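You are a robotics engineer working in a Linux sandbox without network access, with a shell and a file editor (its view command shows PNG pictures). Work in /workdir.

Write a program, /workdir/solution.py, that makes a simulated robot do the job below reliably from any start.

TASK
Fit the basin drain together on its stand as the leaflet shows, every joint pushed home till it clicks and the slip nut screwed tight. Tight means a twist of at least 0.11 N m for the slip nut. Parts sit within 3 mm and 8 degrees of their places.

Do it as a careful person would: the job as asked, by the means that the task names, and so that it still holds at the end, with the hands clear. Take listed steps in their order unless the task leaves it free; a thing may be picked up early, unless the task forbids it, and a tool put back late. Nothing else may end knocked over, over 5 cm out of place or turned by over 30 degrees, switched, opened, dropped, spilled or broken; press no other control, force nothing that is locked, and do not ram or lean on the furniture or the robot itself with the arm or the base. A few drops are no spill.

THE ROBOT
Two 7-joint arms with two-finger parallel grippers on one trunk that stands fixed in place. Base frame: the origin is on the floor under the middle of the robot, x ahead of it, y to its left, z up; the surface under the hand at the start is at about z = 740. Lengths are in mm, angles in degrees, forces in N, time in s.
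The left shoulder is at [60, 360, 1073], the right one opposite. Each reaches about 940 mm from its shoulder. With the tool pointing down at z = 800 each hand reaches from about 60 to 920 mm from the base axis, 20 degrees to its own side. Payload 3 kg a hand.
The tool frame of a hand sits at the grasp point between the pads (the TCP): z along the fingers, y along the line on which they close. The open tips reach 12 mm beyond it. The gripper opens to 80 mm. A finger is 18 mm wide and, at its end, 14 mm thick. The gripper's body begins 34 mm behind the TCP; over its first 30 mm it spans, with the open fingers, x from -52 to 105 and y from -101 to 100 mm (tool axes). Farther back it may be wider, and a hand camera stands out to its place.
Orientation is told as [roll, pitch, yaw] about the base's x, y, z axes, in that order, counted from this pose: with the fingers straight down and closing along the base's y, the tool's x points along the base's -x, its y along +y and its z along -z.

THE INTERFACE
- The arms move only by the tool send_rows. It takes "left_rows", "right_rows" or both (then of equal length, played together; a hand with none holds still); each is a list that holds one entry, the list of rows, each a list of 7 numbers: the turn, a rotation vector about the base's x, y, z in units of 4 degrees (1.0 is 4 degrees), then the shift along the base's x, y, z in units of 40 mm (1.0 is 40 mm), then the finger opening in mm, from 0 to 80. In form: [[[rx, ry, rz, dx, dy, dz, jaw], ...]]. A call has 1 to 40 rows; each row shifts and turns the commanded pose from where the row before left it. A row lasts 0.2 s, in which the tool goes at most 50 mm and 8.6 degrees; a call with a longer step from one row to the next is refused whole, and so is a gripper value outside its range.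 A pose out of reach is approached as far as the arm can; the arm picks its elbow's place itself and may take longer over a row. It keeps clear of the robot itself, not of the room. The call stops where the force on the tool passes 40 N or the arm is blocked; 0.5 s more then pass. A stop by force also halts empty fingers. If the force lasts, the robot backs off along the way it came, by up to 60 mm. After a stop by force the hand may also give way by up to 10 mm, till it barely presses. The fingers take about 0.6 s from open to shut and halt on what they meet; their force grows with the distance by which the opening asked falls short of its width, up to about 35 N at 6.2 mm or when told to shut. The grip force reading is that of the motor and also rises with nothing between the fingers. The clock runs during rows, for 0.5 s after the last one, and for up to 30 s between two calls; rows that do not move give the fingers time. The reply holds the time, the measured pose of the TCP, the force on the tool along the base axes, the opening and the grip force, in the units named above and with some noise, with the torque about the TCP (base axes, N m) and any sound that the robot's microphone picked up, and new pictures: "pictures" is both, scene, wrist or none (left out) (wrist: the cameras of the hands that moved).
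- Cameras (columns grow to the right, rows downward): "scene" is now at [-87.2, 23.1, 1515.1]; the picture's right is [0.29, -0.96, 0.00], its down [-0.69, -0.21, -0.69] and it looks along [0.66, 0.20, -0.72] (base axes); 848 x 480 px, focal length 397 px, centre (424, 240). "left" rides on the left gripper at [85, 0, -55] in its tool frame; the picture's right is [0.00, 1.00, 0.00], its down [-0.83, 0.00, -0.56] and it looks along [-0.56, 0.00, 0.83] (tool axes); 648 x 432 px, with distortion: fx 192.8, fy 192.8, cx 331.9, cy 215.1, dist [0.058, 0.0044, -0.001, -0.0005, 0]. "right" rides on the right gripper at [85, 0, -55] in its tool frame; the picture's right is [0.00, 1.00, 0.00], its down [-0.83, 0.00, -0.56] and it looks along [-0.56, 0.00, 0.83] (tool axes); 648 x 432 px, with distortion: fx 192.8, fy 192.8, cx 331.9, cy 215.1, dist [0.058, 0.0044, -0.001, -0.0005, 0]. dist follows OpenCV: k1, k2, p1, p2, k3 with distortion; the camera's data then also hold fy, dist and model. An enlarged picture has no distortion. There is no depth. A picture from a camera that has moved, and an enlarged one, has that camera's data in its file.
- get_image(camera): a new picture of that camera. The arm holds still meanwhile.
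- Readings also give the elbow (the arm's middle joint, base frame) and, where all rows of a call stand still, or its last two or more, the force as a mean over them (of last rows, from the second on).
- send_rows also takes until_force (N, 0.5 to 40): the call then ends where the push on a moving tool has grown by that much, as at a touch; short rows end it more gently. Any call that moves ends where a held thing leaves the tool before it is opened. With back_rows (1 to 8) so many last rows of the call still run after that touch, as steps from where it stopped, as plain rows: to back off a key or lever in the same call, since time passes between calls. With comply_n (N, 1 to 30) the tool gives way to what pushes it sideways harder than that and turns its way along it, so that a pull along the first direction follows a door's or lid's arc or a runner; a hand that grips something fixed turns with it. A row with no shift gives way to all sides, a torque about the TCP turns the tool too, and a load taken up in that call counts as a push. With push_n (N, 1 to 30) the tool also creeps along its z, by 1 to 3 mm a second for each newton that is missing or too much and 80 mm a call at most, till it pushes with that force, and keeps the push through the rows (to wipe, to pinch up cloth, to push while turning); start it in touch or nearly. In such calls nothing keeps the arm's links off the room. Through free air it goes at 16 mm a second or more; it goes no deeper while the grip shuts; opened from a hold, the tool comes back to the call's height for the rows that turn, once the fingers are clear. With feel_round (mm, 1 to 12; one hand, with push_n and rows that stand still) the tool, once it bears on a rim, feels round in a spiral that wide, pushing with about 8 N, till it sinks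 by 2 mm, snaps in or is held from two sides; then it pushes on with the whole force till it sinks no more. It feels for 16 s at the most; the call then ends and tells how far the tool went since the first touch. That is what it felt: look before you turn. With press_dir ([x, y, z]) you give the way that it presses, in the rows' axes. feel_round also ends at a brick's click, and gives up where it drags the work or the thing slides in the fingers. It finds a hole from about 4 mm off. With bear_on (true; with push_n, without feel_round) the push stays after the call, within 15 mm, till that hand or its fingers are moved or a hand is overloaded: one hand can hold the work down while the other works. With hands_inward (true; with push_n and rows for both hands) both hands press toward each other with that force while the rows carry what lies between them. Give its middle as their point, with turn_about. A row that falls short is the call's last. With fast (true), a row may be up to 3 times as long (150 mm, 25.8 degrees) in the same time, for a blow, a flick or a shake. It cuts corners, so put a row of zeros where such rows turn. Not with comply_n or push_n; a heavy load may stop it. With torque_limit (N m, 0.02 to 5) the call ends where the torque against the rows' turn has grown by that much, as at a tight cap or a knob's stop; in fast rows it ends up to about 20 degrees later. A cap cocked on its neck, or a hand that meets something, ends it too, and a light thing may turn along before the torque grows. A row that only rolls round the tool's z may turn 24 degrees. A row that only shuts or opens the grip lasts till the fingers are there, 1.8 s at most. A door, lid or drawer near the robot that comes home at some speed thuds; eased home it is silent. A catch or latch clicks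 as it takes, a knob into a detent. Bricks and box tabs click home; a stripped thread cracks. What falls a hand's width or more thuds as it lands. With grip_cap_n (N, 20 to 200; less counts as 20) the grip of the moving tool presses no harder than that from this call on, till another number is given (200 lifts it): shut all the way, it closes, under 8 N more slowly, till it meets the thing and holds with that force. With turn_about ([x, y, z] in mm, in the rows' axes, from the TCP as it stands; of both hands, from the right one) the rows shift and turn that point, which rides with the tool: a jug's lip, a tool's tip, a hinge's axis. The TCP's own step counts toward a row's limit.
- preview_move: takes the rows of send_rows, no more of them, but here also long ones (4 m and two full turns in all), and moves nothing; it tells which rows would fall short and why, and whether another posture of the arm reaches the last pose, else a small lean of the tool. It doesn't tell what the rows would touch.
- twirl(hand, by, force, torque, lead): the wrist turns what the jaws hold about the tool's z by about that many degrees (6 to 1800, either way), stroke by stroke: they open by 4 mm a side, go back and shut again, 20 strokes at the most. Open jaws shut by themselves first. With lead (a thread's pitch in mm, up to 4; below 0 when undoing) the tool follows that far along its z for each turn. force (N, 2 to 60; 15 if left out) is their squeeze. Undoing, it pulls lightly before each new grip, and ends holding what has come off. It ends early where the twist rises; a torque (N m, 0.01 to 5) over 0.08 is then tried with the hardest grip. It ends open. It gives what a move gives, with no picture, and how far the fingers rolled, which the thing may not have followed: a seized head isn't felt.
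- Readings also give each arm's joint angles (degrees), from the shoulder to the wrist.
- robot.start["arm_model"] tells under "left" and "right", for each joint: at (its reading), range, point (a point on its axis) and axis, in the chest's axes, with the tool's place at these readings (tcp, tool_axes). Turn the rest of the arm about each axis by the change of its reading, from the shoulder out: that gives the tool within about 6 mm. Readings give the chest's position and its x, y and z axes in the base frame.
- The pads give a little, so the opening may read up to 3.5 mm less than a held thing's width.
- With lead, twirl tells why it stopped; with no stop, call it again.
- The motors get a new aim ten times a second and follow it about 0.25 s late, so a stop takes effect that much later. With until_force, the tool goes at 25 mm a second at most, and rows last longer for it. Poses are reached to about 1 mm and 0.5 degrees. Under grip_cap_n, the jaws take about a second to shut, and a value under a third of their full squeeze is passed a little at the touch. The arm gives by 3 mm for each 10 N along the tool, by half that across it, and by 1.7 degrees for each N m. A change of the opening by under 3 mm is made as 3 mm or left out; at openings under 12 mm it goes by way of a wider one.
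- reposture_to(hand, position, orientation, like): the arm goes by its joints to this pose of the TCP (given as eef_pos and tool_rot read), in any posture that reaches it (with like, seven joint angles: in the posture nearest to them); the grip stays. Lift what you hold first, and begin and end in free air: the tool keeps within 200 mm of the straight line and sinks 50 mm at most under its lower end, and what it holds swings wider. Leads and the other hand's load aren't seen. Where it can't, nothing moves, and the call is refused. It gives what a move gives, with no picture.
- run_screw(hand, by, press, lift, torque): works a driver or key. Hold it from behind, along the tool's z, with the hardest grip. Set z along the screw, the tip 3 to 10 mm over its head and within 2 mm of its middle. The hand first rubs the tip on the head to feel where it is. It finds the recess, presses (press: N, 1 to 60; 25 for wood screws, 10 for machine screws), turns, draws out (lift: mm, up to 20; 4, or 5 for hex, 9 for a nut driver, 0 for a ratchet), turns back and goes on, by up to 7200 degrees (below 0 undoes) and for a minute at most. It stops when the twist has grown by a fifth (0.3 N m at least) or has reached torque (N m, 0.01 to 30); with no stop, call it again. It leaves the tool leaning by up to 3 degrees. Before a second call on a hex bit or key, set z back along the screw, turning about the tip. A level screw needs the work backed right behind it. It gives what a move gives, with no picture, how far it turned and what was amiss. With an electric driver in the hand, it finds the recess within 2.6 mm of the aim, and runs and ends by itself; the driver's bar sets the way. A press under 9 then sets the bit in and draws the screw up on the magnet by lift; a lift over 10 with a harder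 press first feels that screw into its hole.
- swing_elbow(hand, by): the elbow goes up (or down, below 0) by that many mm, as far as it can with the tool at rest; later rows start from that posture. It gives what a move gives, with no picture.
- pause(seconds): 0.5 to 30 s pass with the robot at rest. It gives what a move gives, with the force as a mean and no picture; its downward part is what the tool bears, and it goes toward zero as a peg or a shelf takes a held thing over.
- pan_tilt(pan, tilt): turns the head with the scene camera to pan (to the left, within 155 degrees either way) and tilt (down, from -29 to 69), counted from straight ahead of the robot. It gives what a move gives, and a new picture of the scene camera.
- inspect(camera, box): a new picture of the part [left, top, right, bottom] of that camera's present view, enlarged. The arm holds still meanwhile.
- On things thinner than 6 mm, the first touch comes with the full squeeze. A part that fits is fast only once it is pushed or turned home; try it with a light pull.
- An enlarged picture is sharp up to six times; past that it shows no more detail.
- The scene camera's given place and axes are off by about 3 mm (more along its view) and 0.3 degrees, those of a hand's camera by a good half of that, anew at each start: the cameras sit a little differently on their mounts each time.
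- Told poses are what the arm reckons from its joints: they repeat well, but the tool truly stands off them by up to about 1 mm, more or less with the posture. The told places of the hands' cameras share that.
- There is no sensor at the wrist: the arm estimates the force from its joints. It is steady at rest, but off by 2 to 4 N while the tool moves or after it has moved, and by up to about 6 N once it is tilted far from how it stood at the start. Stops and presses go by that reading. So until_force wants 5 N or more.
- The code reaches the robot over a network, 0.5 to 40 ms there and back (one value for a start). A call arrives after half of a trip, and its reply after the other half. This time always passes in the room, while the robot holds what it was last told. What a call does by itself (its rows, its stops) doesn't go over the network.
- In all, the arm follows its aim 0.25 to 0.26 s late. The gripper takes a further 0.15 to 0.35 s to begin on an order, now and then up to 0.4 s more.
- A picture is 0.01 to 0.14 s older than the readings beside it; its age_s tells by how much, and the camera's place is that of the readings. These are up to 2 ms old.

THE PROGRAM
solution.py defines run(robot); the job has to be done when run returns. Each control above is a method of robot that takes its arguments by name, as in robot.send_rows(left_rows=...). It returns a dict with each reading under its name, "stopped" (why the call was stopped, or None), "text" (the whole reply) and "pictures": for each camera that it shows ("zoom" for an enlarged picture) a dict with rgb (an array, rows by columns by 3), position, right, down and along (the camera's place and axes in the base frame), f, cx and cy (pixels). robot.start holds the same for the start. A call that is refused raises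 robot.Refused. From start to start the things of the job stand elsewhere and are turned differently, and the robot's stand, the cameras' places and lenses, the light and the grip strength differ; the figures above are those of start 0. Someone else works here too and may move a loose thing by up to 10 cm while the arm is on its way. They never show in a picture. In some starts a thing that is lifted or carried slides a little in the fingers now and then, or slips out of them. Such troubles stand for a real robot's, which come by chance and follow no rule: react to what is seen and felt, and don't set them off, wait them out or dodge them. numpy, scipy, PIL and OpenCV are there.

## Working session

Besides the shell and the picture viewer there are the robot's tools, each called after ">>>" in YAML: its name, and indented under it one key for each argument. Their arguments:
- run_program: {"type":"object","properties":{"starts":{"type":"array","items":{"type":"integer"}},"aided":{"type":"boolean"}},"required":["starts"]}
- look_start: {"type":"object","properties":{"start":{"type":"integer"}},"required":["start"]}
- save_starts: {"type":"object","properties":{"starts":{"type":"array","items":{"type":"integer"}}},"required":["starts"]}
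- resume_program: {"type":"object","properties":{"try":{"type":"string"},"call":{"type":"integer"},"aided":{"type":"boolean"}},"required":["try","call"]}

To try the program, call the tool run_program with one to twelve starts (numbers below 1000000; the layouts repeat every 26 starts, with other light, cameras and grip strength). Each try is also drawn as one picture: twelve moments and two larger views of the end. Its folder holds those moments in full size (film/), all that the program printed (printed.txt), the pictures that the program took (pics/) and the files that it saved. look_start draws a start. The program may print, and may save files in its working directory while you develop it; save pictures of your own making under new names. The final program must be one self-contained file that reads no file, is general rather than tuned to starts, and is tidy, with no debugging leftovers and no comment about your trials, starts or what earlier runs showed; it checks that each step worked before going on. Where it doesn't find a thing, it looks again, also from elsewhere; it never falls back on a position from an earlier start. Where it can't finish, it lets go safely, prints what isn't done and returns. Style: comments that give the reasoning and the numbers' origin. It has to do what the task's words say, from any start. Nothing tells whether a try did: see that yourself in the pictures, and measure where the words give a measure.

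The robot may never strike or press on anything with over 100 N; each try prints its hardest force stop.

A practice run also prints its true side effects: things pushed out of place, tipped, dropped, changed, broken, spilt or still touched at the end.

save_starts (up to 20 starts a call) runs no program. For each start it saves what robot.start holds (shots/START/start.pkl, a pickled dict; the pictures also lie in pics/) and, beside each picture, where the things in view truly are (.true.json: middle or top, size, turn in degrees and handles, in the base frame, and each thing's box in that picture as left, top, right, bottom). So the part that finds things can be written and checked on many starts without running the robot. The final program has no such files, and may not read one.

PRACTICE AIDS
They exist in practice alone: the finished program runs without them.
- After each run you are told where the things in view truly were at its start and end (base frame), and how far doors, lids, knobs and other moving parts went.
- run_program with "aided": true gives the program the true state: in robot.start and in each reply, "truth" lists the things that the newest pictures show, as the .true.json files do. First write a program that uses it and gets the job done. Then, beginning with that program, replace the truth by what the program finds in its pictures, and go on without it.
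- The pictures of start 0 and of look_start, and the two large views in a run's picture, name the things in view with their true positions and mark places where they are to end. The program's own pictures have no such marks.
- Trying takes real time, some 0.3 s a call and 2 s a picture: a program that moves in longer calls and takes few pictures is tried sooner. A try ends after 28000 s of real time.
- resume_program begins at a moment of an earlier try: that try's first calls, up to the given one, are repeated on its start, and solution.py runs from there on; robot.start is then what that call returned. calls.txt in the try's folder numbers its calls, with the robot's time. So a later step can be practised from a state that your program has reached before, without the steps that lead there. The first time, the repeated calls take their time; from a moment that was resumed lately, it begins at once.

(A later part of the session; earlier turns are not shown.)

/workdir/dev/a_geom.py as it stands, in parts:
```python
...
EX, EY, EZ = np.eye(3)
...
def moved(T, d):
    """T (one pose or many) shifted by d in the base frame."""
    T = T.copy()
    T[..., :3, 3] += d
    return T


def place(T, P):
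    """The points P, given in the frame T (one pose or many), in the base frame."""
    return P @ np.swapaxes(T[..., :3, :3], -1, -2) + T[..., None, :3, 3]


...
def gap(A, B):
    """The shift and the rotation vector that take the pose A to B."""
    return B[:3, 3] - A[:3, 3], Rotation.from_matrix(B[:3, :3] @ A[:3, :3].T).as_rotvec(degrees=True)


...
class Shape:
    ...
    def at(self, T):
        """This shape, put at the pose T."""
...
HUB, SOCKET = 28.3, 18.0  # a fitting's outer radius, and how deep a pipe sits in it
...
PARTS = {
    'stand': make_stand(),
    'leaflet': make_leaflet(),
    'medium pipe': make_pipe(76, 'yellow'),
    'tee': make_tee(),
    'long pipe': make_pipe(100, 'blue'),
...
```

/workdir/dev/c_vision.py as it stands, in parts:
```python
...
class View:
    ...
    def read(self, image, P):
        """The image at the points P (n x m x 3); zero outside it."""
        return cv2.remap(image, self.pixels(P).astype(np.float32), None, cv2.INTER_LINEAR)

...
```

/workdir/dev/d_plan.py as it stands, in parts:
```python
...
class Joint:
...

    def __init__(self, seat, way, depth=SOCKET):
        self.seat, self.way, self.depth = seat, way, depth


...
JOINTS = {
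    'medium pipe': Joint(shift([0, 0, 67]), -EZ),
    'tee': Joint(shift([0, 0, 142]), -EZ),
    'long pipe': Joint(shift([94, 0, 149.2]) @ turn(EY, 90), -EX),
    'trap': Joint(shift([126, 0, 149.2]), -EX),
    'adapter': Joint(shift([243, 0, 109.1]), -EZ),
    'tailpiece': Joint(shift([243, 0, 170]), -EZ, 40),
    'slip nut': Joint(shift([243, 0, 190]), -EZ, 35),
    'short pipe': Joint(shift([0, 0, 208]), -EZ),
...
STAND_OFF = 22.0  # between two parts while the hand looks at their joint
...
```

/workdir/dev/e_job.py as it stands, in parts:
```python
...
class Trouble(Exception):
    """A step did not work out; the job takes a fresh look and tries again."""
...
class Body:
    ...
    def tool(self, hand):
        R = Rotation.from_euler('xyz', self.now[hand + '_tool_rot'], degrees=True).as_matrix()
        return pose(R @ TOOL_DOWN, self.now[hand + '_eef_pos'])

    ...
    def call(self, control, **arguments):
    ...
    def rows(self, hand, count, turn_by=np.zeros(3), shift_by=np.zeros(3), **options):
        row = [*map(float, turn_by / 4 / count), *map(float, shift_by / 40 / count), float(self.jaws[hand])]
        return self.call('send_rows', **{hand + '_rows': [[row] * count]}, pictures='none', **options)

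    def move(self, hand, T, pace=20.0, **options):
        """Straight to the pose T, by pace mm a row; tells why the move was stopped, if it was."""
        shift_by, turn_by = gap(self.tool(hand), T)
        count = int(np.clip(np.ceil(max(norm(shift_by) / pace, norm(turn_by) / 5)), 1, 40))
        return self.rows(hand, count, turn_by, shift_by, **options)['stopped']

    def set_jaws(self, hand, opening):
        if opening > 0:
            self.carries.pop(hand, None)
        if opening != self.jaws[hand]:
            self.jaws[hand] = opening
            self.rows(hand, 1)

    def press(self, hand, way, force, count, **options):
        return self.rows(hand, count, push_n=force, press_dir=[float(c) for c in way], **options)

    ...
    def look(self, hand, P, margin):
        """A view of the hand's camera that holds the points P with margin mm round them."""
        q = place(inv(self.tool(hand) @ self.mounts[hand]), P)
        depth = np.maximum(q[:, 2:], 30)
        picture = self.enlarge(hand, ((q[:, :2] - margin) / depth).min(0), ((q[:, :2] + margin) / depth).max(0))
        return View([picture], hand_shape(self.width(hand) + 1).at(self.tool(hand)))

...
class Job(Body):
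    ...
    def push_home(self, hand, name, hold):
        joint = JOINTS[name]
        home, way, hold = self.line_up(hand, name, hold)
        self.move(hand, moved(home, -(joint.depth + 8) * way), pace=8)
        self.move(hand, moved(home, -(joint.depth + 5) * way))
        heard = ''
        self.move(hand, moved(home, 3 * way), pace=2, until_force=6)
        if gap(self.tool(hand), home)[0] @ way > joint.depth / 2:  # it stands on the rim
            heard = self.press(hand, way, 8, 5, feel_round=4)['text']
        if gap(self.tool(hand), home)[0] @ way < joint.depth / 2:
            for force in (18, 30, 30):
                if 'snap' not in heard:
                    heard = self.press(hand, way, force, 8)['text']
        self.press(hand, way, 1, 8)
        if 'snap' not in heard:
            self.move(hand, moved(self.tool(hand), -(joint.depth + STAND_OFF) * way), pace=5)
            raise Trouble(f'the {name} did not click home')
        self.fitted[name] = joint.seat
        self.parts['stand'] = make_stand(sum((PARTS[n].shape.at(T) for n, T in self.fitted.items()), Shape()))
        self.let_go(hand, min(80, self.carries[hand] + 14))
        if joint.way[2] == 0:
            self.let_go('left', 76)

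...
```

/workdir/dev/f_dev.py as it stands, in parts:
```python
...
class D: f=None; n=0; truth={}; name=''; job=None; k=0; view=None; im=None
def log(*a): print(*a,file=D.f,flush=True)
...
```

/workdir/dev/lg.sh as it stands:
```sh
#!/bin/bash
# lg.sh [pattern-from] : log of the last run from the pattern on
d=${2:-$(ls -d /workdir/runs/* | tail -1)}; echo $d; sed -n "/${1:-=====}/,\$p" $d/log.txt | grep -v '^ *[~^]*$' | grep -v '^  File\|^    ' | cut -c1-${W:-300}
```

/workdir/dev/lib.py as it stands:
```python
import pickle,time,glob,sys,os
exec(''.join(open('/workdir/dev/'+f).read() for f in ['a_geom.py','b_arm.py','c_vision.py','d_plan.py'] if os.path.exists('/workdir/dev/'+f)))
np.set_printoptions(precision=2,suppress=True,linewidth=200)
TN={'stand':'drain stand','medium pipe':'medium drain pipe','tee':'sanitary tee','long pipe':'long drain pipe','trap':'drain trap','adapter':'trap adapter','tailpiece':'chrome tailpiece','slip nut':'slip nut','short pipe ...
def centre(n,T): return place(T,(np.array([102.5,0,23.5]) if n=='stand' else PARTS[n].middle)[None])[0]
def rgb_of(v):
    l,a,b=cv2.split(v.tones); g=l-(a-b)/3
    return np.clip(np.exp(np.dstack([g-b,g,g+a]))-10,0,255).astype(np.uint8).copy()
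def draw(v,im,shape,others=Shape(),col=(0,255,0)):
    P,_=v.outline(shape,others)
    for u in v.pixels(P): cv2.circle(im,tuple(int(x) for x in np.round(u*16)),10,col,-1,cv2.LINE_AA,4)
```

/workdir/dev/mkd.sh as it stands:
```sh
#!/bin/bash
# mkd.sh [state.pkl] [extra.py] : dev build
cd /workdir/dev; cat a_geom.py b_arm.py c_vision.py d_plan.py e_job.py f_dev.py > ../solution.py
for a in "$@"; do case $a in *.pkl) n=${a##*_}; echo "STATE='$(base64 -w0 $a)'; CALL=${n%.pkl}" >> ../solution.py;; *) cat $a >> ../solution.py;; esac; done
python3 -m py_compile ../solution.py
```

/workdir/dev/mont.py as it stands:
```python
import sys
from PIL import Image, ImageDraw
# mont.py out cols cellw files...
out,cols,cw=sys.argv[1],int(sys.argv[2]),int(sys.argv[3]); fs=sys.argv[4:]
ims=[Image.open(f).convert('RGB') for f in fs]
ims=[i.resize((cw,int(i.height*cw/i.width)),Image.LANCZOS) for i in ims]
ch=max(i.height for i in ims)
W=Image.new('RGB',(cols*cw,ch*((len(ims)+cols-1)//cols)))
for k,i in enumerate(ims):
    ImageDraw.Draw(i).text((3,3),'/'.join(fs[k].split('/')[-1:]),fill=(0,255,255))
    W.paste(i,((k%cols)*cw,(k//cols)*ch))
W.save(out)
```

```bash
cd /workdir; dev/lg.sh 'settle stand'
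```

```text
/workdir/runs/016_start18
settle stand v052 e0.68 moved [ 3.2  1.  -0.2] [ 0.  -0.6  0.4] [732.8 179.6 763.9] err[ 2.8 -0.4  0.9] yaw-90.4
  53 send l t83  [731.1 282.2 978.9] [  0.    0.8 179.4] F [ 0.2 -1.4 -1.3] w56.4  
settle tee v054 e0.75 moved [ 0.4  0.7 -0.2] [-0.1  0.1  0. ] [732.9 265.4 923.3] err[ 2.9 -0.6  2.3] yaw-90.5
  55 send l t84  [731.  282.1 963.8] [  0.    0.7 179.3] F [-0.5 -0.1  0.5] w56.4  
  56 send l t85  [731.2 281.2 960.6] [  0.    0.7 179.8] F [-0.5  0.5  0.1] w56.4  
  57 send l t88 {'until_force': 6} [731.5 281.4 940.8] [  0.    0.8 179.8] F [ 0.7 -0.3  2.3] w56.4 ['stopped in row 13 (left hand): FORCE'] tee [730, 265, 883] y-90.0 t0 | stan [730, 180, 763] y-90.0 t0
  58 send l t90 {'push_n': 18} [731.9 281.4 940.6] [  0.    1.3 179.9] F [-0.5  0.4 16. ] w56.4  tee [731, 265, 883] y-90.0 t0 | stan [730, 180, 763] y-90.0 t0
  59 send l t92 {'push_n': 30} [732.6 281.6 936.8] [  0.    1.5 179.9] F [-4.8  1.5 28.5] w56.4 ['heard: snap'] tee [731, 265, 882] y-90.0 t0 | stan [730, 180, 763] y-90.0 t0
  60 send l t94 {'push_n': 1} [732.1 281.6 936.9] [  0.    1.  179.9] F [ 3.3 -0.4  0.3] w56.4  tee [730, 265, 882] y-90.0 t0 | stan [730, 180, 764] y-90.0 t0
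  61 send l t96  [730.8 281.9 937. ] [  0.    1.  179.9] F [1.2 0.3 0.6] w70.6  
  62 send l t97  [730.  282.1 986.6] [  0.    1.1 179.9] F [ 0.4 -0.7 -0.2] w70.6  
===== long pipe call 62 cpu 4
  63 repo l t99  [ 611.   410.9 1110.9] [  0.5   0.5 -90.1] F [ 2.6  0.1 -0.5] w70.6 dq3  
  64 repo l t102  [ 449.9  480.  1170.2] [0.  0.1 0.1] F [ 1.  -0.9  1.1] w70.6 dq0  
plan long pipe ('right', 'cost 2.2', 'hold', array([ -0.8,   2.9, -16. ]), 'z', array([ 0.3, -1. , -0. ]), 'q', array([ 52.,  60.,  -1.,  62.,  -8.,  45., -58.]), None) 0.2s
  68 send r t107  [ 450.6 -330.2 1149.5] [ 0.   0.  -0.2] F [-0.3  1.1 -0.8] w67.9  
  69 repo r t110  [ 626.4  -77.2 1092.6] [-6.3 -4.  56.2] F [-0.4 -1.  -1.2] w67.9 dq0  
  70 repo r t112  [574.6 254.  897.9] [-14.9   0.2 114.3] F [ 1.1 -0.7 -1.5] w67.9 dq2  
  71 repo r t113  [584.4 265.9 848.7] [-14.9   0.2 114.3] F [-0.2 -0.7 -0.3] w67.9 dq2  
search long pipe m0.72 [614.3 261.3 764.1] err[0.3 2.3 0.1] 0.2s
  73 send r t115  [591.2 268.6 834.1] [-14.9   0.2 114.8] F [-1.5  0.2  0.2] w67.9  
  74 send r t118 {'until_force': 14} [605.9 275.1 767.2] [-15.4   0.  114.8] F [-1.2 -0.9 -0.3] w67.9  long [614, 259, 764] y-156.0 t90 | stan [730, 180, 763] y-90.0 t0
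  75 send r t119  [607.2 274.8 766.5] [-14.9  -0.2 114.8] F [ 0.4  0.7 -1. ] w67.9  
  76 send r t120  [607.  276.  767.7] [-14.9   0.  114.8] F [-0.4 -1.1  1.7] w46.3  
  77 send r t122  [606.9 275.7 806.6] [-14.9   0.1 114.8] F [ 1.3 -0.4 -0.7] w46.3  
settle long pipe v078 e0.79 moved [1.4 0.2 1.1] [ 0.2  0.  -1. ] [615.6 261.2 804.2] err[-0.4  2.2  1.2] yaw23.8
  79 send l t124  [ 450.1  480.1 1170. ] [0.  0.2 0. ] F [ 1.8 -0.8 -0.5] w76.6  
  80 repo l t126  [ 616.9  415.7 1133.2] [ -5.8  -4.4 -60.1] F [-0.5  0.  -0.4] w76.6 dq2  
  81 repo l t128  [ 744.5  302.4 1020.5] [   0.3  -15.  -120.5] F [0.1 1.4 0.7] w76.6 dq2  
  82 repo l t129  [ 744.   302.4 1020.2] [   0.3  -15.  -120.5] F [-0.1  0.9  0.8] w76.6 dq2  
settle stand v083 e0.71 moved [-1.1  2.2 -0.4] [ 0.2 -0.1 -0.2] [731.4 181.6 763.2] err[1.4 1.6 0.2] yaw-90.6
  84 send l t130  [ 740.7  300.5 1005. ] [   0.3  -15.  -120.5] F [0.2 0.4 0.7] w76.6  
  85 send l t133 {'until_force': 14} [732.2 285.7 937.8] [   0.1  -14.7 -120.8] F [0.7 0.8 0.2] w76.6  long [616, 259, 803] y40.0 t90 | stan [730, 180, 763] y-90.0 t0
  86 send l t134  [732.  284.1 937.7] [   0.1  -14.7 -120.8] F [ 0.9  0.8 -0.3] w76.6  
  87 send l t135  [731.6 283.7 937.9] [   0.1  -14.7 -120.8] F [ 0.7  0.9 -0.6] w56.4  
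  88 repo r t138  [601.9 164.3 861.8] [-44.9   1.   90.7] F [ 1.1  0.7 -2. ] w46.3 dq1  
settle stand v089 e0.76 moved [-1.4  0.8  2. ] [ 0.4  0.5 -0.1] [730.  182.3 764.4] err[0.  2.3 1.4] yaw-90.7
  90 send r t141  [727.6 165.7 891.6] [-45.2   0.3  90.1] F [-1.3 -0.7 -3.6] w46.3  
settle long pipe v091 e0.81 moved [-0.1 -0.2 -0.1] [-0.1  0.   0.2] [730.4 148.7 890.5] err[0.4 1.7 1.5] yaw-0.7
  92 send r t142  [727.3 181.5 891.5] [-45.2   0.2  89.6] F [ 0.2 -1.4 -1.1] w46.3  
  93 send r t143  [727.5 184.  891.5] [-45.2   0.2  89.6] F [ 0.  -1.2 -1.4] w46.3  
  94 send r t146 {'until_force': 6} [727.8 205.2 891.4] [-45.2   0.2  90.2] F [ 0.1 -4.3 -1.9] w46.3 ['stopped in row 13 (right hand): FORCE'] long [731, 187, 889] y179.0 t90 | stan [730, 180, 763] y-90.0 t0
  95 send r t148 {'push_n': 18} [729.7 211.5 891.5] [-45.1   0.4  90. ] F [ -2.2 -17.2  -1.1] w46.1  long [732, 193, 889] y180.0 t90 | stan [732, 185, 763] y-90.0 t0
  96 send r t150 {'push_n': 30} [731.6 219.9 891.9] [-45.    1.   89.8] F [ -5.  -26.3   2.8] w46.1 ['heard: snap'] long [735, 201, 889] y-179.0 t90 | stan [734, 193, 763] y-90.0 t0
  97 send r t152 {'push_n': 1} [729.1 212.1 891.7] [-45.    0.9  89.8] F [ 3.6 -2.2 -1. ] w46.1  long [732, 193, 889] y-179.0 t90 | stan [731, 185, 764] y-90.0 t0
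  98 send r t154  [729.1 212.4 891.6] [-45.    1.   89.8] F [ 0.1  1.2 -3.1] w62.2  
  99 send r t155  [692.7 214.9 926. ] [-45.    0.   90.3] F [-0.6 -0.2 -2. ] w62.2  
  100 send l t156  [731.7 286.6 937.8] [   0.1  -14.6 -120.6] F [ 2.   0.8 -1.2] w76.6  
  101 send l t158  [737.8 294.5 985.9] [   0.   -14.6 -120.6] F [ 0.3 -0.3 -0.1] w76.6  
===== trap call 101 cpu 8
  102 repo l t160  [ 615.9  411.7 1117.3] [ -5.2  -3.9 -60.7] F [ 1.7 -1.2  1.1] w76.6 dq2  
  103 repo l t162  [ 449.5  480.1 1169.8] [ 0.  -0.3  0.1] F [2.2 1.5 1.6] w76.6 dq1  
  104 repo r t164  [ 691.2 -134.7 1110.8] [-22.4  -8.2  39.6] F [ 0.1  0.  -0.2] w62.2 dq0  
  105 repo r t166  [ 450.3 -329.2 1149.8] [ 0.2 -0.1  0. ] F [-0.6 -0.9 -1.3] w62.2 dq0  
plan trap ('right', 'cost 1.5', 'hold', array([ 9. , -4. ,  0.5]), 'z', array([-0. ,  1. , -0.1]), 'q', array([ 21.,  58.,   1.,  59.,   4.,  70., -64.]), None) 0.4s
  109 send r t173  [ 450.5 -330.4 1149.8] [0.1 0.1 0.1] F [-0.6 -0.7 -2.5] w76.1  
  110 repo r t175  [ 660.4 -214.7 1083.4] [ 3.1  2.1 42.1] F [ 0.  -2.3  0.1] w76.1 dq2  
  111 repo r t177  [757.5 -71.5 858.2] [ 7.4 -0.4 83.5] F [-1.  -1.   1.2] w76.1 dq1  
  112 repo r t178  [757.5 -71.7 857.8] [ 7.5 -0.4 83.6] F [-0.4 -0.1  0.7] w76.1 dq1  
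search trap m0.61 [ 695.4 -127.4  769.7] err[1.4 2.6 0.7] 0.8s
  114 send r t180  [762.  -71.3 843.3] [ 7.5  0.1 83.6] F [-1.2 -1.9 -1.3] w76.1  
  115 send r t183 {'until_force': 14} [752.2 -70.9 773.5] [ 7.6 -0.3 83.6] F [-0.6 -0.6  0. ] w76.1  trap [694, -130, 769] y174.0 t90 | stan [732, 183, 763] y-90.0 t0
  116 send r t184  [752.2 -69.9 773.4] [ 7.5  0.2 83.6] F [ 1.3 -0.8  0.2] w76.1  
  117 send r t185  [752.4 -69.8 773.3] [ 7.7  0.1 83.6] F [-0.7 -0.3 -1. ] w55.9  
  118 send r t187  [752.8 -70.2 813.3] [ 7.7  0.1 83.6] F [ 0.5 -0.5 -1.8] w55.9  
settle trap v119 e0.85 moved [ 0.9 -0.7 -0.1] [ 0.3  0.2 -0.3] [ 696.4 -128.1  809.4] err[1.4 1.9 1.4] yaw-96.6
  120 send l t188  [ 450.   479.8 1169.9] [ 0.  -0.2 -0.1] F [0.7 0.4 0.4] w76.6  
  121 repo l t190  [ 610.4  410.7 1127.1] [  0.1   0.3 -52.9] F [ 0.1  1.7 -1.4] w76.6 dq1  
  122 repo l t192  [ 732.6  282.1 1017.7] [  -0.3    0.6 -105.9] F [ 0.3  0.2 -0.2] w76.6 dq1  
  123 repo l t193  [ 732.9  283.1 1017.8] [  -0.3    0.2 -105.6] F [0.4 0.5 0.2] w76.6 dq1  
settle stand v124 e0.70 moved [ 0.7  2.5 -0.7] [-0.4 -0.2  0.8] [732.1 184.9 764.4] err[0.1 1.9 1.4] yaw-89.9
  125 send l t193  [ 731.2  286.5 1002.1] [  -0.2    0.2 -105.1] F [ 0.1 -0.2  2. ] w76.6  
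  126 send l t197 {'until_force': 14} [731.9 287.4 931.7] [   0.2    0.3 -104.6] F [ 0.6 -0.7  0.3] w76.6  trap [695, -130, 808] y173.0 t90 | stan [732, 183, 763] y-90.0 t0
  127 send l t197  [732.5 287.3 932.2] [  -0.1   -0.3 -105.1] F [ 1.2  0.2 -0.1] w76.6  
  128 send l t199  [731.6 287.8 931.8] [   0.    -0.2 -105.1] F [-0.7  0.4 -0.7] w54.7  
  129 repo r t201  [775.8 -62.4 862.6] [-27.4  19.5  69.9] F [-0.4 -1.7 -3.1] w55.9 dq1  
  130 repo r t202  [779.7   9.8 942. ] [-63.   11.4  68.2] F [-0.2  0.3 -3.4] w55.9 dq1  
  131 repo r t204  [733.8 109.7 997.9] [-82.5  -0.2  88.9] F [ 1.6  0.6 -3.1] w55.9 dq1  
settle stand v132 e0.78 moved [-2.1  0.8 -0.1] [-0.1  0.   1. ] [731.8 185.8 764.4] err[-0.2  2.8  1.4] yaw-88.9
  133 send r t207  [729.1 114.3 890.4] [-82.5   0.4  90.8] F [ 2.  -0.1 -3.7] w55.9  
settle trap v134 e0.80 moved [0.4 0.2 0.3] [-0. -0.  0.] [734.6  50.3 841.6] err[-1.4  1.3  1.6] yaw-88.8
  135 send r t208  [729.3 128.2 889.5] [-82.5   0.4  90.8] F [ 0.6 -1.4 -2.1] w55.9  
  136 send r t208  [729.1 131.8 889.8] [-82.8   0.1  90.3] F [ 2.1  1.6 -1.4] w55.9  
  137 send r t212 {'until_force': 6} [727.9 150.7 889.7] [-82.7   0.1  90.9] F [ 2.   2.3 -2.2] w55.9 ['stopped in row 13 (right hand): FORCE'] trap [735, 85, 838] y0.0 t90 | stan [732, 184, 763] y-90.0 t0
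  138 send r t214 {'push_n': 18} [730.2 157.9 889.9] [-82.8   0.1  90.4] F [ -1.2 -16.6   0.3] w55.9 ['heard: snap'] trap [737, 92, 839] y6.0 t90 | stan [733, 189, 763] y-90.0 t0
  139 send r t216 {'push_n': 1} [729.  156.  889.9] [-82.8   0.1  90.4] F [ 1.4 -2.   0.7] w55.9  trap [736, 90, 839] y8.0 t90 | stan [732, 187, 763] y-90.0 t0
  140 send r t217  [727.8 158.2 889.8] [-82.8   0.1  90.9] F [ 1.5  1.4 -1.8] w70.8  
  141 send r t218  [678.1 156.8 895.2] [-82.8   0.1  90.9] F [ 0.5  0.5 -3. ] w70.8  
  142 send l t220  [732.6 290.4 931.8] [   0.    -0.2 -104.9] F [ 1.5  0.8 -0.8] w75.8  
  143 send l t221  [731.3 288.9 982.3] [   0.    -0.2 -104.9] F [ 0.4 -0.4 -0.1] w75.8  
===== adapter call 143 cpu 15
  144 repo l t222  [ 611.9  413.9 1110.6] [  0.2   0.1 -52.6] F [ 2.1  0.1 -0.2] w75.8 dq2  
  145 repo l t224  [ 449.5  480.4 1170.7] [0.1 0.1 0. ] F [-0.3  0.4  0. ] w75.8 dq0  
  146 repo r t225  [666.7 147.5 947. ] [-82.7   0.1  91. ] F [ 1.2  0.3 -2.8] w70.8 dq0  
  147 repo r t227  [ 700.4 -109.9 1065.8] [-63.1  -9.8  48. ] F [ 1.   0.4 -1.6] w70.8 dq0  
  148 repo r t228  [ 593.4 -286.5 1120.1] [-32.6  -5.9  15.3] F [ 0.6 -2.2 -1.5] w70.8 dq1  
  149 repo r t230  [ 450.2 -330.4 1149.7] [ 0.  -0.1  0. ] F [2.4 0.1 1.5] w70.8 dq0  
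plan adapter ('left', 'cost 0.4', 'hold', array([-0.,  0., 38.]), 'z', array([ 0., -0., -1.]), 'q', array([-13.,  16.,  -0., 132.,  -0.,  32., -88.]), None) 0.2s
  153 send l t233  [ 450.2  480.  1169.9] [0.1 0.  0.1] F [-1.   0.1 -0.8] w75.8  
  154 repo l t235  [573.9 483.1 862.1] [ -0.1   0.2 -75.1] F [-0.4 -0.2  0.6] w75.8 dq2  
  155 repo l t236  [573.8 483.3 862.6] [  0.    0.2 -75. ] F [-0.2 -0.1  0.7] w75.8 dq2  
search adapter m0.64 [567.3 483.3 762.6] err[-0.7  2.3 -0.4] 0.3s
  157 send l t237  [567.3 483.  847.7] [  0.    0.1 -75. ] F [-1.  -0.1 -0.5] w75.8  
  158 send l t240 {'until_force': 14} [567.2 483.6 777.6] [  0.    0.1 -75. ] F [ 1.2 -0.4  0.8] w75.8  adap [568, 481, 763] y135.0 t0 | stan [732, 186, 763] y-90.0 t0
  159 send l t241  [567.1 483.5 777.6] [  0.    0.1 -75. ] F [ 1.1 -0.6  0.9] w75.8  
  160 send l t243  [567.  483.5 777.6] [ -0.1  -0.2 -75. ] F [ 1.4 -0.3  0.2] w54.0  
  161 send l t244  [566.4 483.6 817.2] [ -0.1  -0.2 -75. ] F [ 1.6 -0.6 -1. ] w54.0  
settle adapter v162 e0.71 moved [ 0.4 -1.8  0. ] [-1.6 -0.3 -0. ] [567.  482.2 802.2] err[-1.   1.2 -0.8] yaw-0.0
  163 repo l t246  [534.5 475.8 927.5] [ -0.1  -0.2 -75. ] F [ 0.3  0.7 -0.9] w54.0 dq0  
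  164 repo l t248  [661.6 276.5 984.3] [ -0.5   0.8 -59.6] F [ 0.6 -1.4 -0.1] w54.0 dq1  
  165 repo l t250  [ 663.6   20.1 1038.3] [  0.1   1.5 -44. ] F [0.8 0.5 0.6] w54.0 dq2  
  166 repo l t252  [691.8   3.  928.4] [  0.1   1.6 -44. ] F [-0.1 -0.7 -1.3] w54.0 dq2  
settle stand v167 e0.71 moved [3.2 1.4 0.3] [ 0.4 -0.1 -0.7] [733.8 187.  764.1] err[1.8 1.  1.1] yaw-89.5
  168 send l t254  [734.   46.7 926. ] [  0.    1.5 -44. ] F [ 0.6 -0.8 -1.5] w54.0  
settle adapter v169 e0.67 moved [-1.3 -0.2  0.4] [ 0.3  0.8 -0. ] [734.   45.8 911.4] err[-2.   0.8  0.4] yaw30.9
  170 send l t255  [735.   46.  912.7] [  0.9   0.7 -44. ] F [ 1.2 -1.6  0.1] w54.0  
  171 send l t256  [734.5  47.6 908.9] [  0.6   1.1 -44. ] F [ 0.8 -1.1 -0.7] w54.0  
  172 send l t258 {'until_force': 6} [733.9  45.6 901.8] [  0.5   1.1 -44. ] F [-0.6 -2.1 -1.2] w54.0 ['stopped in row 7 (left hand): FORCE'] adap [736, 44, 887] y166.0 t1 | stan [732, 186, 763] y-90.0 t0
  173 send l t266 {'push_n': 8, 'feel_round': 4} [730.7  43.5 888.1] [  0.9   0.4 -43.2] F [-0.6 -1.6  1.2] w54.0 ['the left tool went since the first touch: [-3.3, -2.0, 0.2]', 'stopped in row 5 (left hand): it sank and bears again, or is held from two sides'] adap [733, 42, 873] y167.0 t1 | stan [
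  174 send l t268 {'push_n': 18} [730.7  43.7 886.2] [  0.6   0.1 -43.2] F [-7.2  1.7 17. ] w54.0 ['heard: snap'] adap [733, 42, 872] y167.0 t0 | stan [732, 184, 763] y-91.0 t0
  175 send l t270 {'push_n': 1} [730.8  43.7 886.4] [  0.5   0.4 -43.2] F [-2.1 -1.8  1.1] w54.0  adap [733, 42, 872] y167.0 t0 | stan [732, 184, 763] y-91.0 t0
  176 send l t271  [731.1  44.8 887.7] [  1.    0.4 -43.1] F [ 1.2  0.4 -0.2] w68.9  
  177 send l t272  [731.1  43.5 937. ] [  1.    0.4 -43.1] F [ 1.6 -0.9  0. ] w68.9  
===== tailpiece call 177 cpu 17
  178 repo l t275  [ 658.   316.2 1108.2] [  1.    0.5 -21.7] F [ 1.1  0.  -0.6] w68.9 dq0  
  179 repo l t277  [ 449.6  480.  1169.7] [-0.2 -0.1 -0.1] F [ 1.5  0.3 -0.3] w68.9 dq1  
plan tailpiece ('left', 'cost 0.0', 'hold', array([ 0.,  0., 43.]), 'z', array([-0., -0., -1.]), 'q', array([ -13.,   53.,   -0.,   60.,   -0.,   67., -179.]), None) 0.3s
  183 send l t281  [ 449.7  479.8 1169.5] [-0.1  0.1 -0.2] F [ 0.7  0.  -0.6] w51.8  
  184 repo l t284  [ 666.2  524.7 1113. ] [ -0.2   0.3 -82.9] F [-1.2 -0.5  0.2] w51.8 dq1  
  185 repo l t286  [814.8 538.5 922.7] [  -0.1   -0.1 -165.3] F [-0.1  0.4  1. ] w51.8 dq3  
  186 repo l t287  [814.7 538.4 922.6] [  -0.1   -0.1 -165.2] F [0.  0.4 0.9] w51.8 dq3  
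search tailpiece m0.48 [815.6 537.  794.9] err[ 1.6 -0.  -0.1] 0.1s
  188 send l t288  [816.2 537.2 908.1] [   0.1    0.4 -165.2] F [ 0.9 -0.3  1.5] w51.8  
  189 send l t291 {'until_force': 14} [814.8 537.2 838.1] [  -0.1    0.  -165.2] F [ 1.5 -1.7  1.4] w51.8  tail [814, 537, 795] y-96.0 t0 | stan [732, 184, 763] y-91.0 t0
  190 send l t292  [816.1 536.5 837.8] [  -0.1    0.  -165.5] F [ 0.7 -1.5  1.2] w51.8  
  191 send l t294  [815.7 536.7 838. ] [   0.     0.  -165.7] F [-0.1 -0.8  3.4] w31.4  
  192 send l t295  [815.6 536.5 877.5] [  -0.1    0.  -165.7] F [-0.9 -0.5 -1.3] w31.4  
settle tailpiece v193 e0.73 moved [0.2 0.2 0.9] [-0.1  0.  -0. ] [815.7 537.1 835.4] err[1.7 1.1 1.4] yaw-0.3
  194 repo l t296  [800.5 533.4 927.4] [  -0.1    0.1 -165.7] F [-0.7  0.7 -1.1] w31.4 dq0  
  195 repo l t302  [ 706.5   -5.1 1063.8] [  0.5   0.  -15.2] F [ 0.3  0.5 -0.3] w31.4 dq0  
  196 repo l t303  [ 719.8  -12.9 1012.5] [  0.5   0.  -15.3] F [0.8 0.1 0.3] w31.4 dq0  
settle stand v197 e0.74 moved [-0.4 -2.4  1.5] [ 0.2 -0.3 -0.7] [732.  184.5 765.2] err[-0.   0.5  2.2] yaw-90.2
  198 send l t304  [ 729.6   41.9 1015.5] [  0.4   0.  -14.8] F [-0.1 -0.7  0.2] w31.4  
settle tailpiece v199 e0.70 moved [-0.7  0.4  0.4] [-0.1 -0.2 -0. ] [728.6  42.2 973.8] err[-3.4  0.2  0.8] yaw150.6
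  200 send l t305  [732.   41.8 999.8] [  0.4   0.  -14.8] F [-0.3  0.9  1.2] w31.4  
  201 send l t306  [730.8  40.9 996.9] [  0.9   0.1 -14.8] F [-0.9  1.2  0.7] w31.4  
  202 send l t312 {'until_force': 6} [731.2  41.4 953.3] [  0.4   0.  -14.8] F [1.5 0.2 2.4] w31.4 ['stopped in row 25 (left hand): FORCE'] tail [733, 41, 910] y55.0 t0 | stan [732, 184, 763] y-91.0 t0
  203 send l t314 {'push_n': 18} [731.5  41.3 953.1] [  0.4  -0.2 -14.8] F [-2.3  2.5 17.3] w31.4  tail [733, 41, 910] y55.0 t0 | stan [732, 184, 763] y-91.0 t0
  204 send l t316 {'push_n': 30} [731.8  41.  952.9] [  0.4  -0.8 -14.9] F [-6.   5.1 28.8] w31.4  tail [734, 41, 910] y56.0 t0 | stan [732, 184, 763] y-91.0 t0
  205 send l t318 {'push_n': 30} [732.   41.  952.8] [  0.4  -0.8 -14.9] F [-6.   5.2 28.8] w31.4  tail [734, 41, 910] y56.0 t0 | stan [732, 184, 763] y-91.0 t0
  206 send l t321 {'push_n': 1} [731.6  40.8 953.9] [  0.7  -0.4 -14.9] F [3.5 0.9 0.3] w31.4  tail [733, 41, 911] y56.0 t1 | stan [732, 184, 763] y-91.0 t0
  207 send l t324  [ 731.    39.8 1016.2] [  0.6   0.  -14.9] F [ 0.8 -0.2  0. ] w31.4  
Traceback (most recent call last):
<run_path>.Trouble: the tailpiece did not click home
cpu 19
```

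```bash
cd /workdir; ls runs/00[1-5]*/pics | head -80; ls runs/016_start18 | grep state; ls pics | head
```

```text
runs/003_start2/pics:
000_left.json
000_left.png
000_right.json
000_right.png
000_scene.json
000_scene.png
001_zoom.json
001_zoom.png

runs/004_start2/pics:
000_left.json
000_left.png
000_right.json
000_right.png
000_scene.json
000_scene.png
001_zoom.json
001_zoom.png
002_zoom.json
002_zoom.png
003_zoom.json
003_zoom.png
004_zoom.json
004_zoom.png
005_zoom.json
005_zoom.png
006_zoom.json
006_zoom.png
007_zoom.json
007_zoom.png

runs/005_start2/pics:
000_left.json
000_left.png
000_right.json
000_right.png
000_scene.json
000_scene.png
003_zoom.json
003_zoom.png
006_zoom.json
006_zoom.png
008_zoom.json
008_zoom.png
011_zoom.json
011_zoom.png
013_zoom.json
013_zoom.png
015_zoom.json
015_zoom.png
018_zoom.json
018_zoom.png
020_zoom.json
020_zoom.png
022_zoom.json
022_zoom.png
024_zoom.json
024_zoom.png
027_zoom.json
027_zoom.png
029_zoom.json
029_zoom.png
031_zoom.json
031_zoom.png
034_zoom.json
034_zoom.png
035_zoom.json
035_zoom.png
036_zoom.json
036_zoom.png
037_zoom.json
037_zoom.png
038_zoom.json
038_zoom.png
039_zoom.json
039_zoom.png
040_zoom.json
040_zoom.png
041_zoom.json
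state_101.pkl
state_143.pkl
state_177.pkl
state_32.pkl
state_62.pkl
```

```bash
cd /workdir; python3 dev/mont.py /tmp/m.png 3 520 runs/004_start2/pics/00[2-7]_zoom.png
```

```text
(no output)
```

View /tmp/m.png

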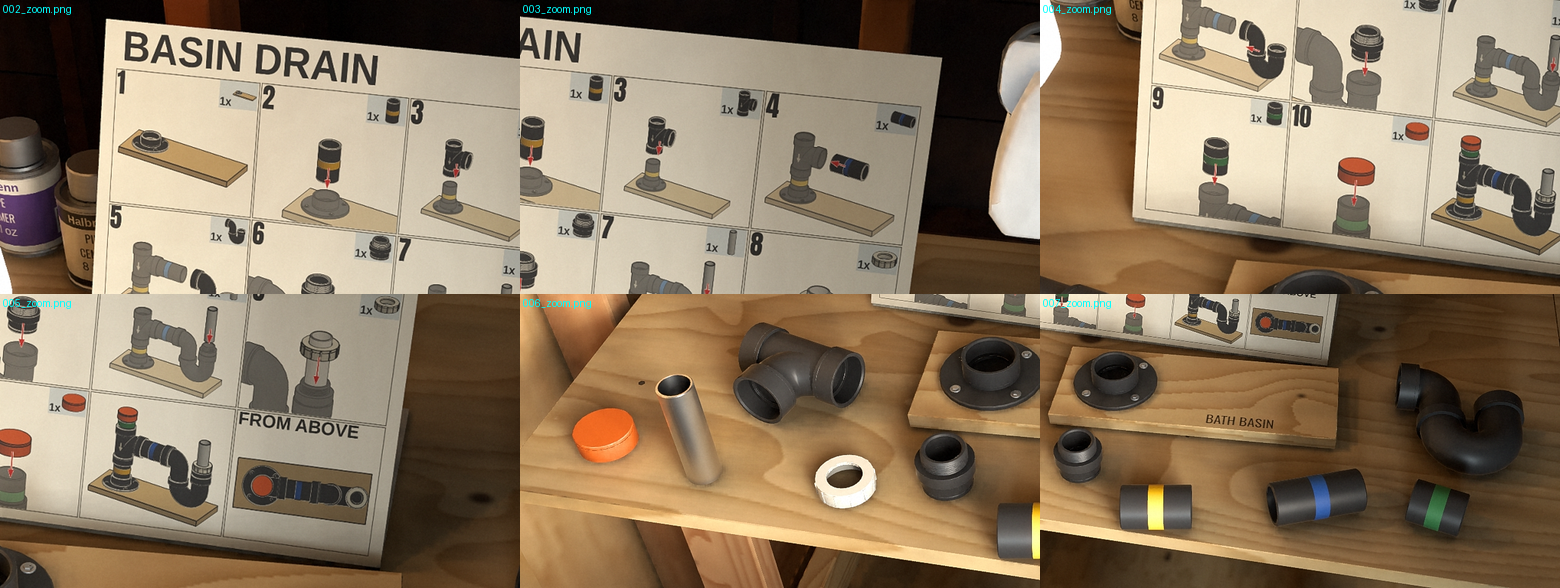

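```bash
cd /workdir/dev; cat > x.py <<'E'
def _run(robot):
    j=Job(robot); D.name='tailpiece'; h='left'; j.jaws[h]=0
    j.set_jaws(h,50); j.rows(h,2,until_force=20)
    log(D.truth['chrome tailpiece']); log(D.truth['trap adapter'])
    T=j.tool(h)
    j.move(h,moved(T,30*EZ)); j.set_jaws(h,24)
    j.move(h,moved(T,10*EZ),pace=2,until_force=6)
    for f in (18,30):
        if 'snap' in j.press(h,-EZ,f,8)['text']: break
    j.move(h,moved(j.tool(h),-8*EZ),pace=0.5,until_force=10)
    log(D.truth['chrome tailpiece'])
    j.move(h,moved(T,80*EZ)); j.set_jaws(h,80)
    j.move(h,moved(T,(0,0,60)))
    j.call('get_image',camera='left')
    j.look(h,place(j.at['stand']@JOINTS['tailpiece'].seat,PARTS['tailpiece'].skin),20)
E
./mkd.sh ../runs/016_start18/state_177.pkl x.py
```

```text
(no output)
```

>>> resume_program:
  try: "016_start18"
  call: 202
  aided: true

```text
start 18: the program ran to its end; ended at 329 s after 13 calls; force stops 1, the hardest at 42 N; side effects: none; picture: runs/017_start18/film.png
truly, at the start (base frame, mm): drain stand middle [729.0, 179.0, 763.0], turned -90.0 degrees; chrome tailpiece middle [814.0, 537.0, 795.0], turned -96.0 degrees; medium drain pipe middle [698.0, 525.0, 764.0], turned -33.0 degrees; sanitary tee middle [746.0, 418.0, 795.0], turned 18.0 degrees; long drain pipe middle [614.0, 259.0, 764.0], turned -156.0 degrees; drain trap middle [694.0, -130.0, 769.0], turned 174.0 degrees; trap adapter middle [568.0, 481.0, 763.0], turned 135.0 degrees; slip nut middle [596.0, 364.0, 748.0], turned -86.0 degrees; short drain pipe middle [605.0, 75.0, 764.0], turned 157.0 degrees; test cap middle [596.0, 626.0, 750.0], turned -115.0 degrees; leaflet middle [966.0, 198.0, 873.0], turned -73.0 degrees
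truly, at the end (base frame, mm): drain stand middle [732.0, 184.0, 763.0], turned -91.0 degrees; chrome tailpiece middle [733.0, 41.0, 910.0], turned 56.0 degrees; medium drain pipe middle [733.0, 286.0, 807.0], turned -91.0 degrees; sanitary tee middle [733.0, 269.0, 882.0], turned -90.0 degrees; long drain pipe middle [733.0, 192.0, 889.0], turned -180.0 degrees; drain trap middle [733.0, 87.0, 839.0], turned 8.0 degrees; trap adapter middle [733.0, 42.0, 872.0], turned 167.0 degrees; slip nut middle [596.0, 364.0, 748.0], turned -86.0 degrees; short drain pipe middle [605.0, 75.0, 764.0], turned 157.0 degrees; test cap middle [596.0, 626.0, 750.0], turned -115.0 degrees; leaflet middle [966.0, 198.0, 873.0], turned -73.0 degrees
```

```bash
cd /workdir; dev/lg.sh .; ls runs/017*/pics
```

```text
/workdir/runs/017_start18
  178 send l t313  [731.2  41.3 953.3] [  0.4   0.  -14.8] F [1.7 0.4 1.4] w50.4  
  179 send l t314 {'until_force': 20} [731.2  41.3 953.3] [  0.4   0.  -14.8] F [1.6 0.3 1.4] w50.4  tail [733, 42, 910] y55.0 t0 | stan [732, 184, 763] y-91.0 t0
{'name': 'chrome tailpiece', 'centre': [733.0, 42.0, 910.0], 'size': [32.0, 32.0, 110.0], 'yaw': 55.0, 'tilt': 0, 'foot_top_z': [855.0, 965.0]}
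{'name': 'trap adapter', 'centre': [733.0, 42.0, 872.0], 'size': [55.0, 55.0, 46.0], 'yaw': 167.0, 'tilt': 0, 'foot_top_z': [849.0, 895.0]}
  180 send l t315  [731.2  41.4 983.1] [  0.4   0.  -14.8] F [ 1.4 -0.4 -0.8] w50.4  
  181 send l t316  [731.1  41.3 983.2] [  0.4   0.  -14.8] F [ 1.4 -0.3 -0.6] w24.5  
  182 send l t318 {'until_force': 6} [731.6  40.9 976.6] [  0.4   0.  -14.8] F [1.  0.4 0.1] w24.5 ['stopped in row 7 (left hand): FORCE'] tail [733, 41, 910] y56.0 t0 | stan [732, 184, 763] y-91.0 t0
  183 send l t320 {'push_n': 18} [731.9  40.7 976.2] [  0.3  -0.6 -14.8] F [-2.1  2.  18.6] w24.5  tail [733, 41, 910] y56.0 t0 | stan [732, 184, 763] y-91.0 t0
  184 send l t322 {'push_n': 30} [732.2  40.5 976.2] [  0.3  -0.9 -14.8] F [-5.2  3.7 30.5] w24.5  tail [734, 41, 910] y56.0 t0 | stan [732, 184, 763] y-91.0 t0
  185 send l t325 {'until_force': 10} [733.5  40.3 976.6] [  0.3  -1.  -14.9] F [-0.2  0.4  4.1] w24.5 ['stopped in row 13 (left hand): the force on the tool passed its limit at 42 N (the readings are from after the stop)'] tail [733, 41, 910] y56.0 t0 | stan [732, 184, 763] y-91.0 t0
{'name': 'chrome tailpiece', 'centre': [733.0, 41.0, 910.0], 'size': [32.0, 32.0, 110.0], 'yaw': 56.0, 'tilt': 0, 'foot_top_z': [855.0, 965.0]}
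  186 send l t326  [ 731.1   41.6 1031.2] [  0.6   0.2 -14.8] F [ 1.  -1.4 -0.4] w24.5  
  187 send l t328  [ 730.7   41.  1032. ] [  0.6   0.1 -14.9] F [ 1.3 -1.4 -0.4] w79.9  
  188 send l t329  [ 731.4   42.  1013.2] [  0.1  -0.1 -14.9] F [ 1.2 -1.1  1.2] w79.9  
cpu 0
251_left.json
251_left.png
252_zoom.json
252_zoom.png
```

```bash
cd /workdir/dev
python3 - <<'E'
import json
from lib import *
for s in range(26):
    th={}
    for c in ['scene','left','right']:
        for t in json.load(open(f'../shots/{s}/pics/000_{c}.true.json'))['things']: th.setdefault(t['name'],t)
    print(s,'stand',[int(x) for x in th['drain stand']['centre'][:2]],int(th['drain stand']['yaw']),' '.join('%s%d,%d/%d'%(n[:3],*th[k]['centre'][:2],th[k]['tilt']) for n,k in TN.items() if k in th and n not in('stand','leaflet')))
E
python3 - <<'E'
s=open('/workdir/dev/e_job.py').read()
old=s[s.index("        heard = ''\n"):s.index("        self.fitted[name] = joint.seat")]
new='''        heard = ''
        self.move(hand, moved(home, 3 * way), pace=2, until_force=6)
        if gap(self.tool(hand), home)[0] @ way > joint.depth / 2:  # it stands on the rim
            heard = self.press(hand, way, 8, 5, feel_round=4)['text']
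        if gap(self.tool(hand), home)[0] @ way < joint.depth / 2 and joint.clicks:
            for force in (18, 30, 30):
                if 'snap' not in heard:
                    heard = self.press(hand, way, force, 8)['text']
            self.press(hand, way, 1, 8)
        if 'snap' not in heard if joint.clicks else gap(self.tool(hand), home)[0] @ way > 5:
            self.move(hand, moved(self.tool(hand), -(joint.depth + STAND_OFF) * way), pace=5)
            raise Trouble(f'the {name} did not go home')
'''
s=s.replace(old,new)
open('/workdir/dev/e_job.py','w').write(s)
s=open('/workdir/dev/d_plan.py').read()
s=s.replace('''depth=SOCKET):
        self.seat, self.way, self.depth = seat, way, depth''','''depth=SOCKET, clicks=True):
        self.seat, self.way, self.depth, self.clicks = seat, way, depth, clicks''').replace("-EZ, 40)","-EZ, 40, clicks=False)").replace("-EZ, 35)","-EZ, 35, clicks=False)")
open('/workdir/dev/d_plan.py','w').write(s)
E
./mkd.sh ../runs/016_start18/state_177.pkl
```

```text
0 stand [722, 189] -89 med693,447/90 tee831,504/90 lon575,-44/90 tra719,-98/90 ada595,286/0 tai612,569/0 sli600,382/0 sho591,70/90 cap586,498/0
1 stand [754, 287] -84 med693,536/90 tee808,552/90 lon582,30/90 tra774,-24/90 ada571,360/0 tai588,522/0 sli654,679/0 sho577,166/90 cap767,724/0
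2 stand [751, 185] -87 med551,190/90 tee700,478/90 lon597,23/90 tra746,-133/90 ada612,296/0 tai582,522/0 sli590,386/0 sho606,-108/90 cap604,630/0
3 stand [725, 187] -90 med709,478/90 tee597,419/90 lon604,213/90 tra677,-102/90 ada616,308/0 tai873,174/0 sli843,404/0 sho608,55/0 cap724,575/0
4 stand [744, 172] -88 med663,557/90 tee872,476/90 lon577,-93/90 tra732,-144/90 ada596,291/0 tai765,448/0 sli626,399/0 sho594,47/90 cap575,543/0
5 stand [735, 180] -84 med594,553/90 tee703,490/90 lon584,-119/90 tra730,-130/90 ada590,191/0 tai775,403/0 sli591,326/0 sho596,52/90 cap695,621/0
6 stand [743, 175] -94 med597,305/90 tee864,442/90 lon572,58/90 tra746,-111/90 ada599,173/0 tai750,483/0 sli656,407/0 sho576,-42/90 cap562,443/0
7 stand [725, 187] -90 med630,517/90 tee785,426/90 lon574,25/90 tra731,-119/90 ada590,290/0 tai610,631/0 sli594,377/0 sho593,165/90 cap775,562/0
8 stand [725, 188] -90 med606,362/90 tee831,389/90 lon573,-89/90 tra740,-127/90 ada607,256/0 tai741,400/0 sli653,517/0 sho598,74/90 cap843,501/0
9 stand [741, 183] -93 med600,392/0 tee837,448/90 lon598,20/90 tra712,-146/90 ada612,262/0 tai667,410/0 sli661,497/0 sho588,169/90 cap693,589/0
10 stand [768, 233] -97 med548,551/90 tee665,503/90 lon622,15/90 tra791,-81/90 ada571,256/0 tai769,465/0 sli855,532/0 sho593,163/90 cap624,650/0
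11 stand [831, 182] -112 med632,345/0 tee707,574/90 lon632,9/90 tra798,-139/90 ada658,253/0 tai765,441/0 sli897,447/0 sho627,125/90 cap668,423/0
12 stand [791, 182] -92 med667,262/90 tee812,450/90 lon665,-114/90 tra837,-118/90 ada650,3/0 tai726,545/0 sli676,430/0 sho640,159/90 cap634,550/0
13 stand [754, 206] -91 med614,335/90 tee789,451/0 lon621,20/90 tra766,-91/90 ada603,227/0 tai600,522/0 sli777,624/0 sho541,64/90 cap602,428/0
14 stand [805, 219] -103 med595,420/90 tee806,543/90 lon621,8/0 tra781,-105/90 ada647,212/0 tai697,507/0 sli651,327/0 sho652,101/90 cap661,616/0
15 stand [777, 198] -97 med684,530/90 tee808,559/90 lon625,24/0 tra783,-119/90 ada604,219/0 tai763,439/0 sli600,461/0 sho588,132/90 cap631,343/0
16 stand [823, 186] -82 med672,340/90 tee800,477/90 lon608,24/90 tra758,-139/90 ada688,244/0 tai888,616/0 sli761,635/0 sho667,150/90 cap670,440/0
17 stand [774, 184] -72 med602,331/0 tee711,468/90 lon579,-39/90 tra767,-113/90 ada590,221/0 tai843,485/0 sli592,446/0 sho600,101/90 cap751,636/0
18 stand [729, 179] -90 med698,525/90 tee746,418/0 lon614,259/90 tra694,-130/90 ada568,481/0 tai814,537/0 sli596,364/0 sho605,75/90 cap596,626/0
19 stand [742, 227] -80 med577,362/90 tee835,577/90 lon561,-30/90 tra810,-135/90 ada590,247/0 tai593,559/0 sli605,486/0 sho580,150/90 cap700,517/0
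20 stand [772, 202] -107 med601,293/90 tee713,432/0 lon589,45/90 tra753,-122/90 ada593,442/0 tai869,421/0 sli618,545/0 sho594,203/90 cap715,638/0
21 stand [739, 251] -78 med591,223/90 tee822,562/90 lon570,104/90 tra718,-90/90 ada575,327/0 tai590,407/0 sli603,598/0 sho571,-7/90 cap691,581/0
22 stand [752, 182] -86 med578,344/90 tee777,446/90 lon570,-19/90 tra782,-128/90 ada605,231/0 tai753,563/0 sli614,567/0 sho626,61/0 cap626,431/0
23 stand [768, 182] -82 med706,636/90 tee749,435/0 lon589,-54/90 tra753,-117/90 ada646,472/0 tai666,534/0 sli819,539/0 sho610,177/90 cap615,273/0
24 stand [772, 177] -90 med635,367/90 tee856,453/90 lon576,-17/90 tra743,-101/90 ada651,259/0 tai573,448/0 sli643,527/0 sho585,117/90 cap905,579/0
25 stand [775, 188] -90 med643,315/90 tee863,452/90 lon630,55/90 tra720,-109/90 ada668,200/0 tai894,567/0 sli668,433/0 sho650,135/0 cap706,526/0
```

>>> resume_program:
  try: "016_start18"
  call: 177
  aided: true

```text
start 18: the program ran to its end; ended at 432 s after 111 calls; force stops 0; side effects: none; picture: runs/018_start18/film.png
truly, at the start (base frame, mm): drain stand middle [729.0, 179.0, 763.0], turned -90.0 degrees; chrome tailpiece middle [814.0, 537.0, 795.0], turned -96.0 degrees; medium drain pipe middle [698.0, 525.0, 764.0], turned -33.0 degrees; sanitary tee middle [746.0, 418.0, 795.0], turned 18.0 degrees; long drain pipe middle [614.0, 259.0, 764.0], turned -156.0 degrees; drain trap middle [694.0, -130.0, 769.0], turned 174.0 degrees; trap adapter middle [568.0, 481.0, 763.0], turned 135.0 degrees; slip nut middle [596.0, 364.0, 748.0], turned -86.0 degrees; short drain pipe middle [605.0, 75.0, 764.0], turned 157.0 degrees; test cap middle [596.0, 626.0, 750.0], turned -115.0 degrees; leaflet middle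 [966.0, 198.0, 873.0], turned -73.0 degrees
truly, at the end (base frame, mm): drain stand middle [732.0, 184.0, 763.0], turned -91.0 degrees; chrome tailpiece middle [733.0, 42.0, 910.0], turned 55.0 degrees; medium drain pipe middle [733.0, 286.0, 807.0], turned -91.0 degrees; sanitary tee middle [733.0, 269.0, 882.0], turned -90.0 degrees; long drain pipe middle [733.0, 192.0, 889.0], turned -180.0 degrees; drain trap middle [733.0, 87.0, 839.0], turned 9.0 degrees; trap adapter middle [733.0, 42.0, 872.0], turned 167.0 degrees; slip nut middle [733.0, 42.0, 898.0], turned 171.0 degrees; short drain pipe middle [733.0, 286.0, 948.0], turned 75.0 degrees; test cap middle [733.0, 286.0, 971.0], turned -56.0 degrees; leaflet middle [966.0, 198.0, 873.0], turned -73.0 degrees
```

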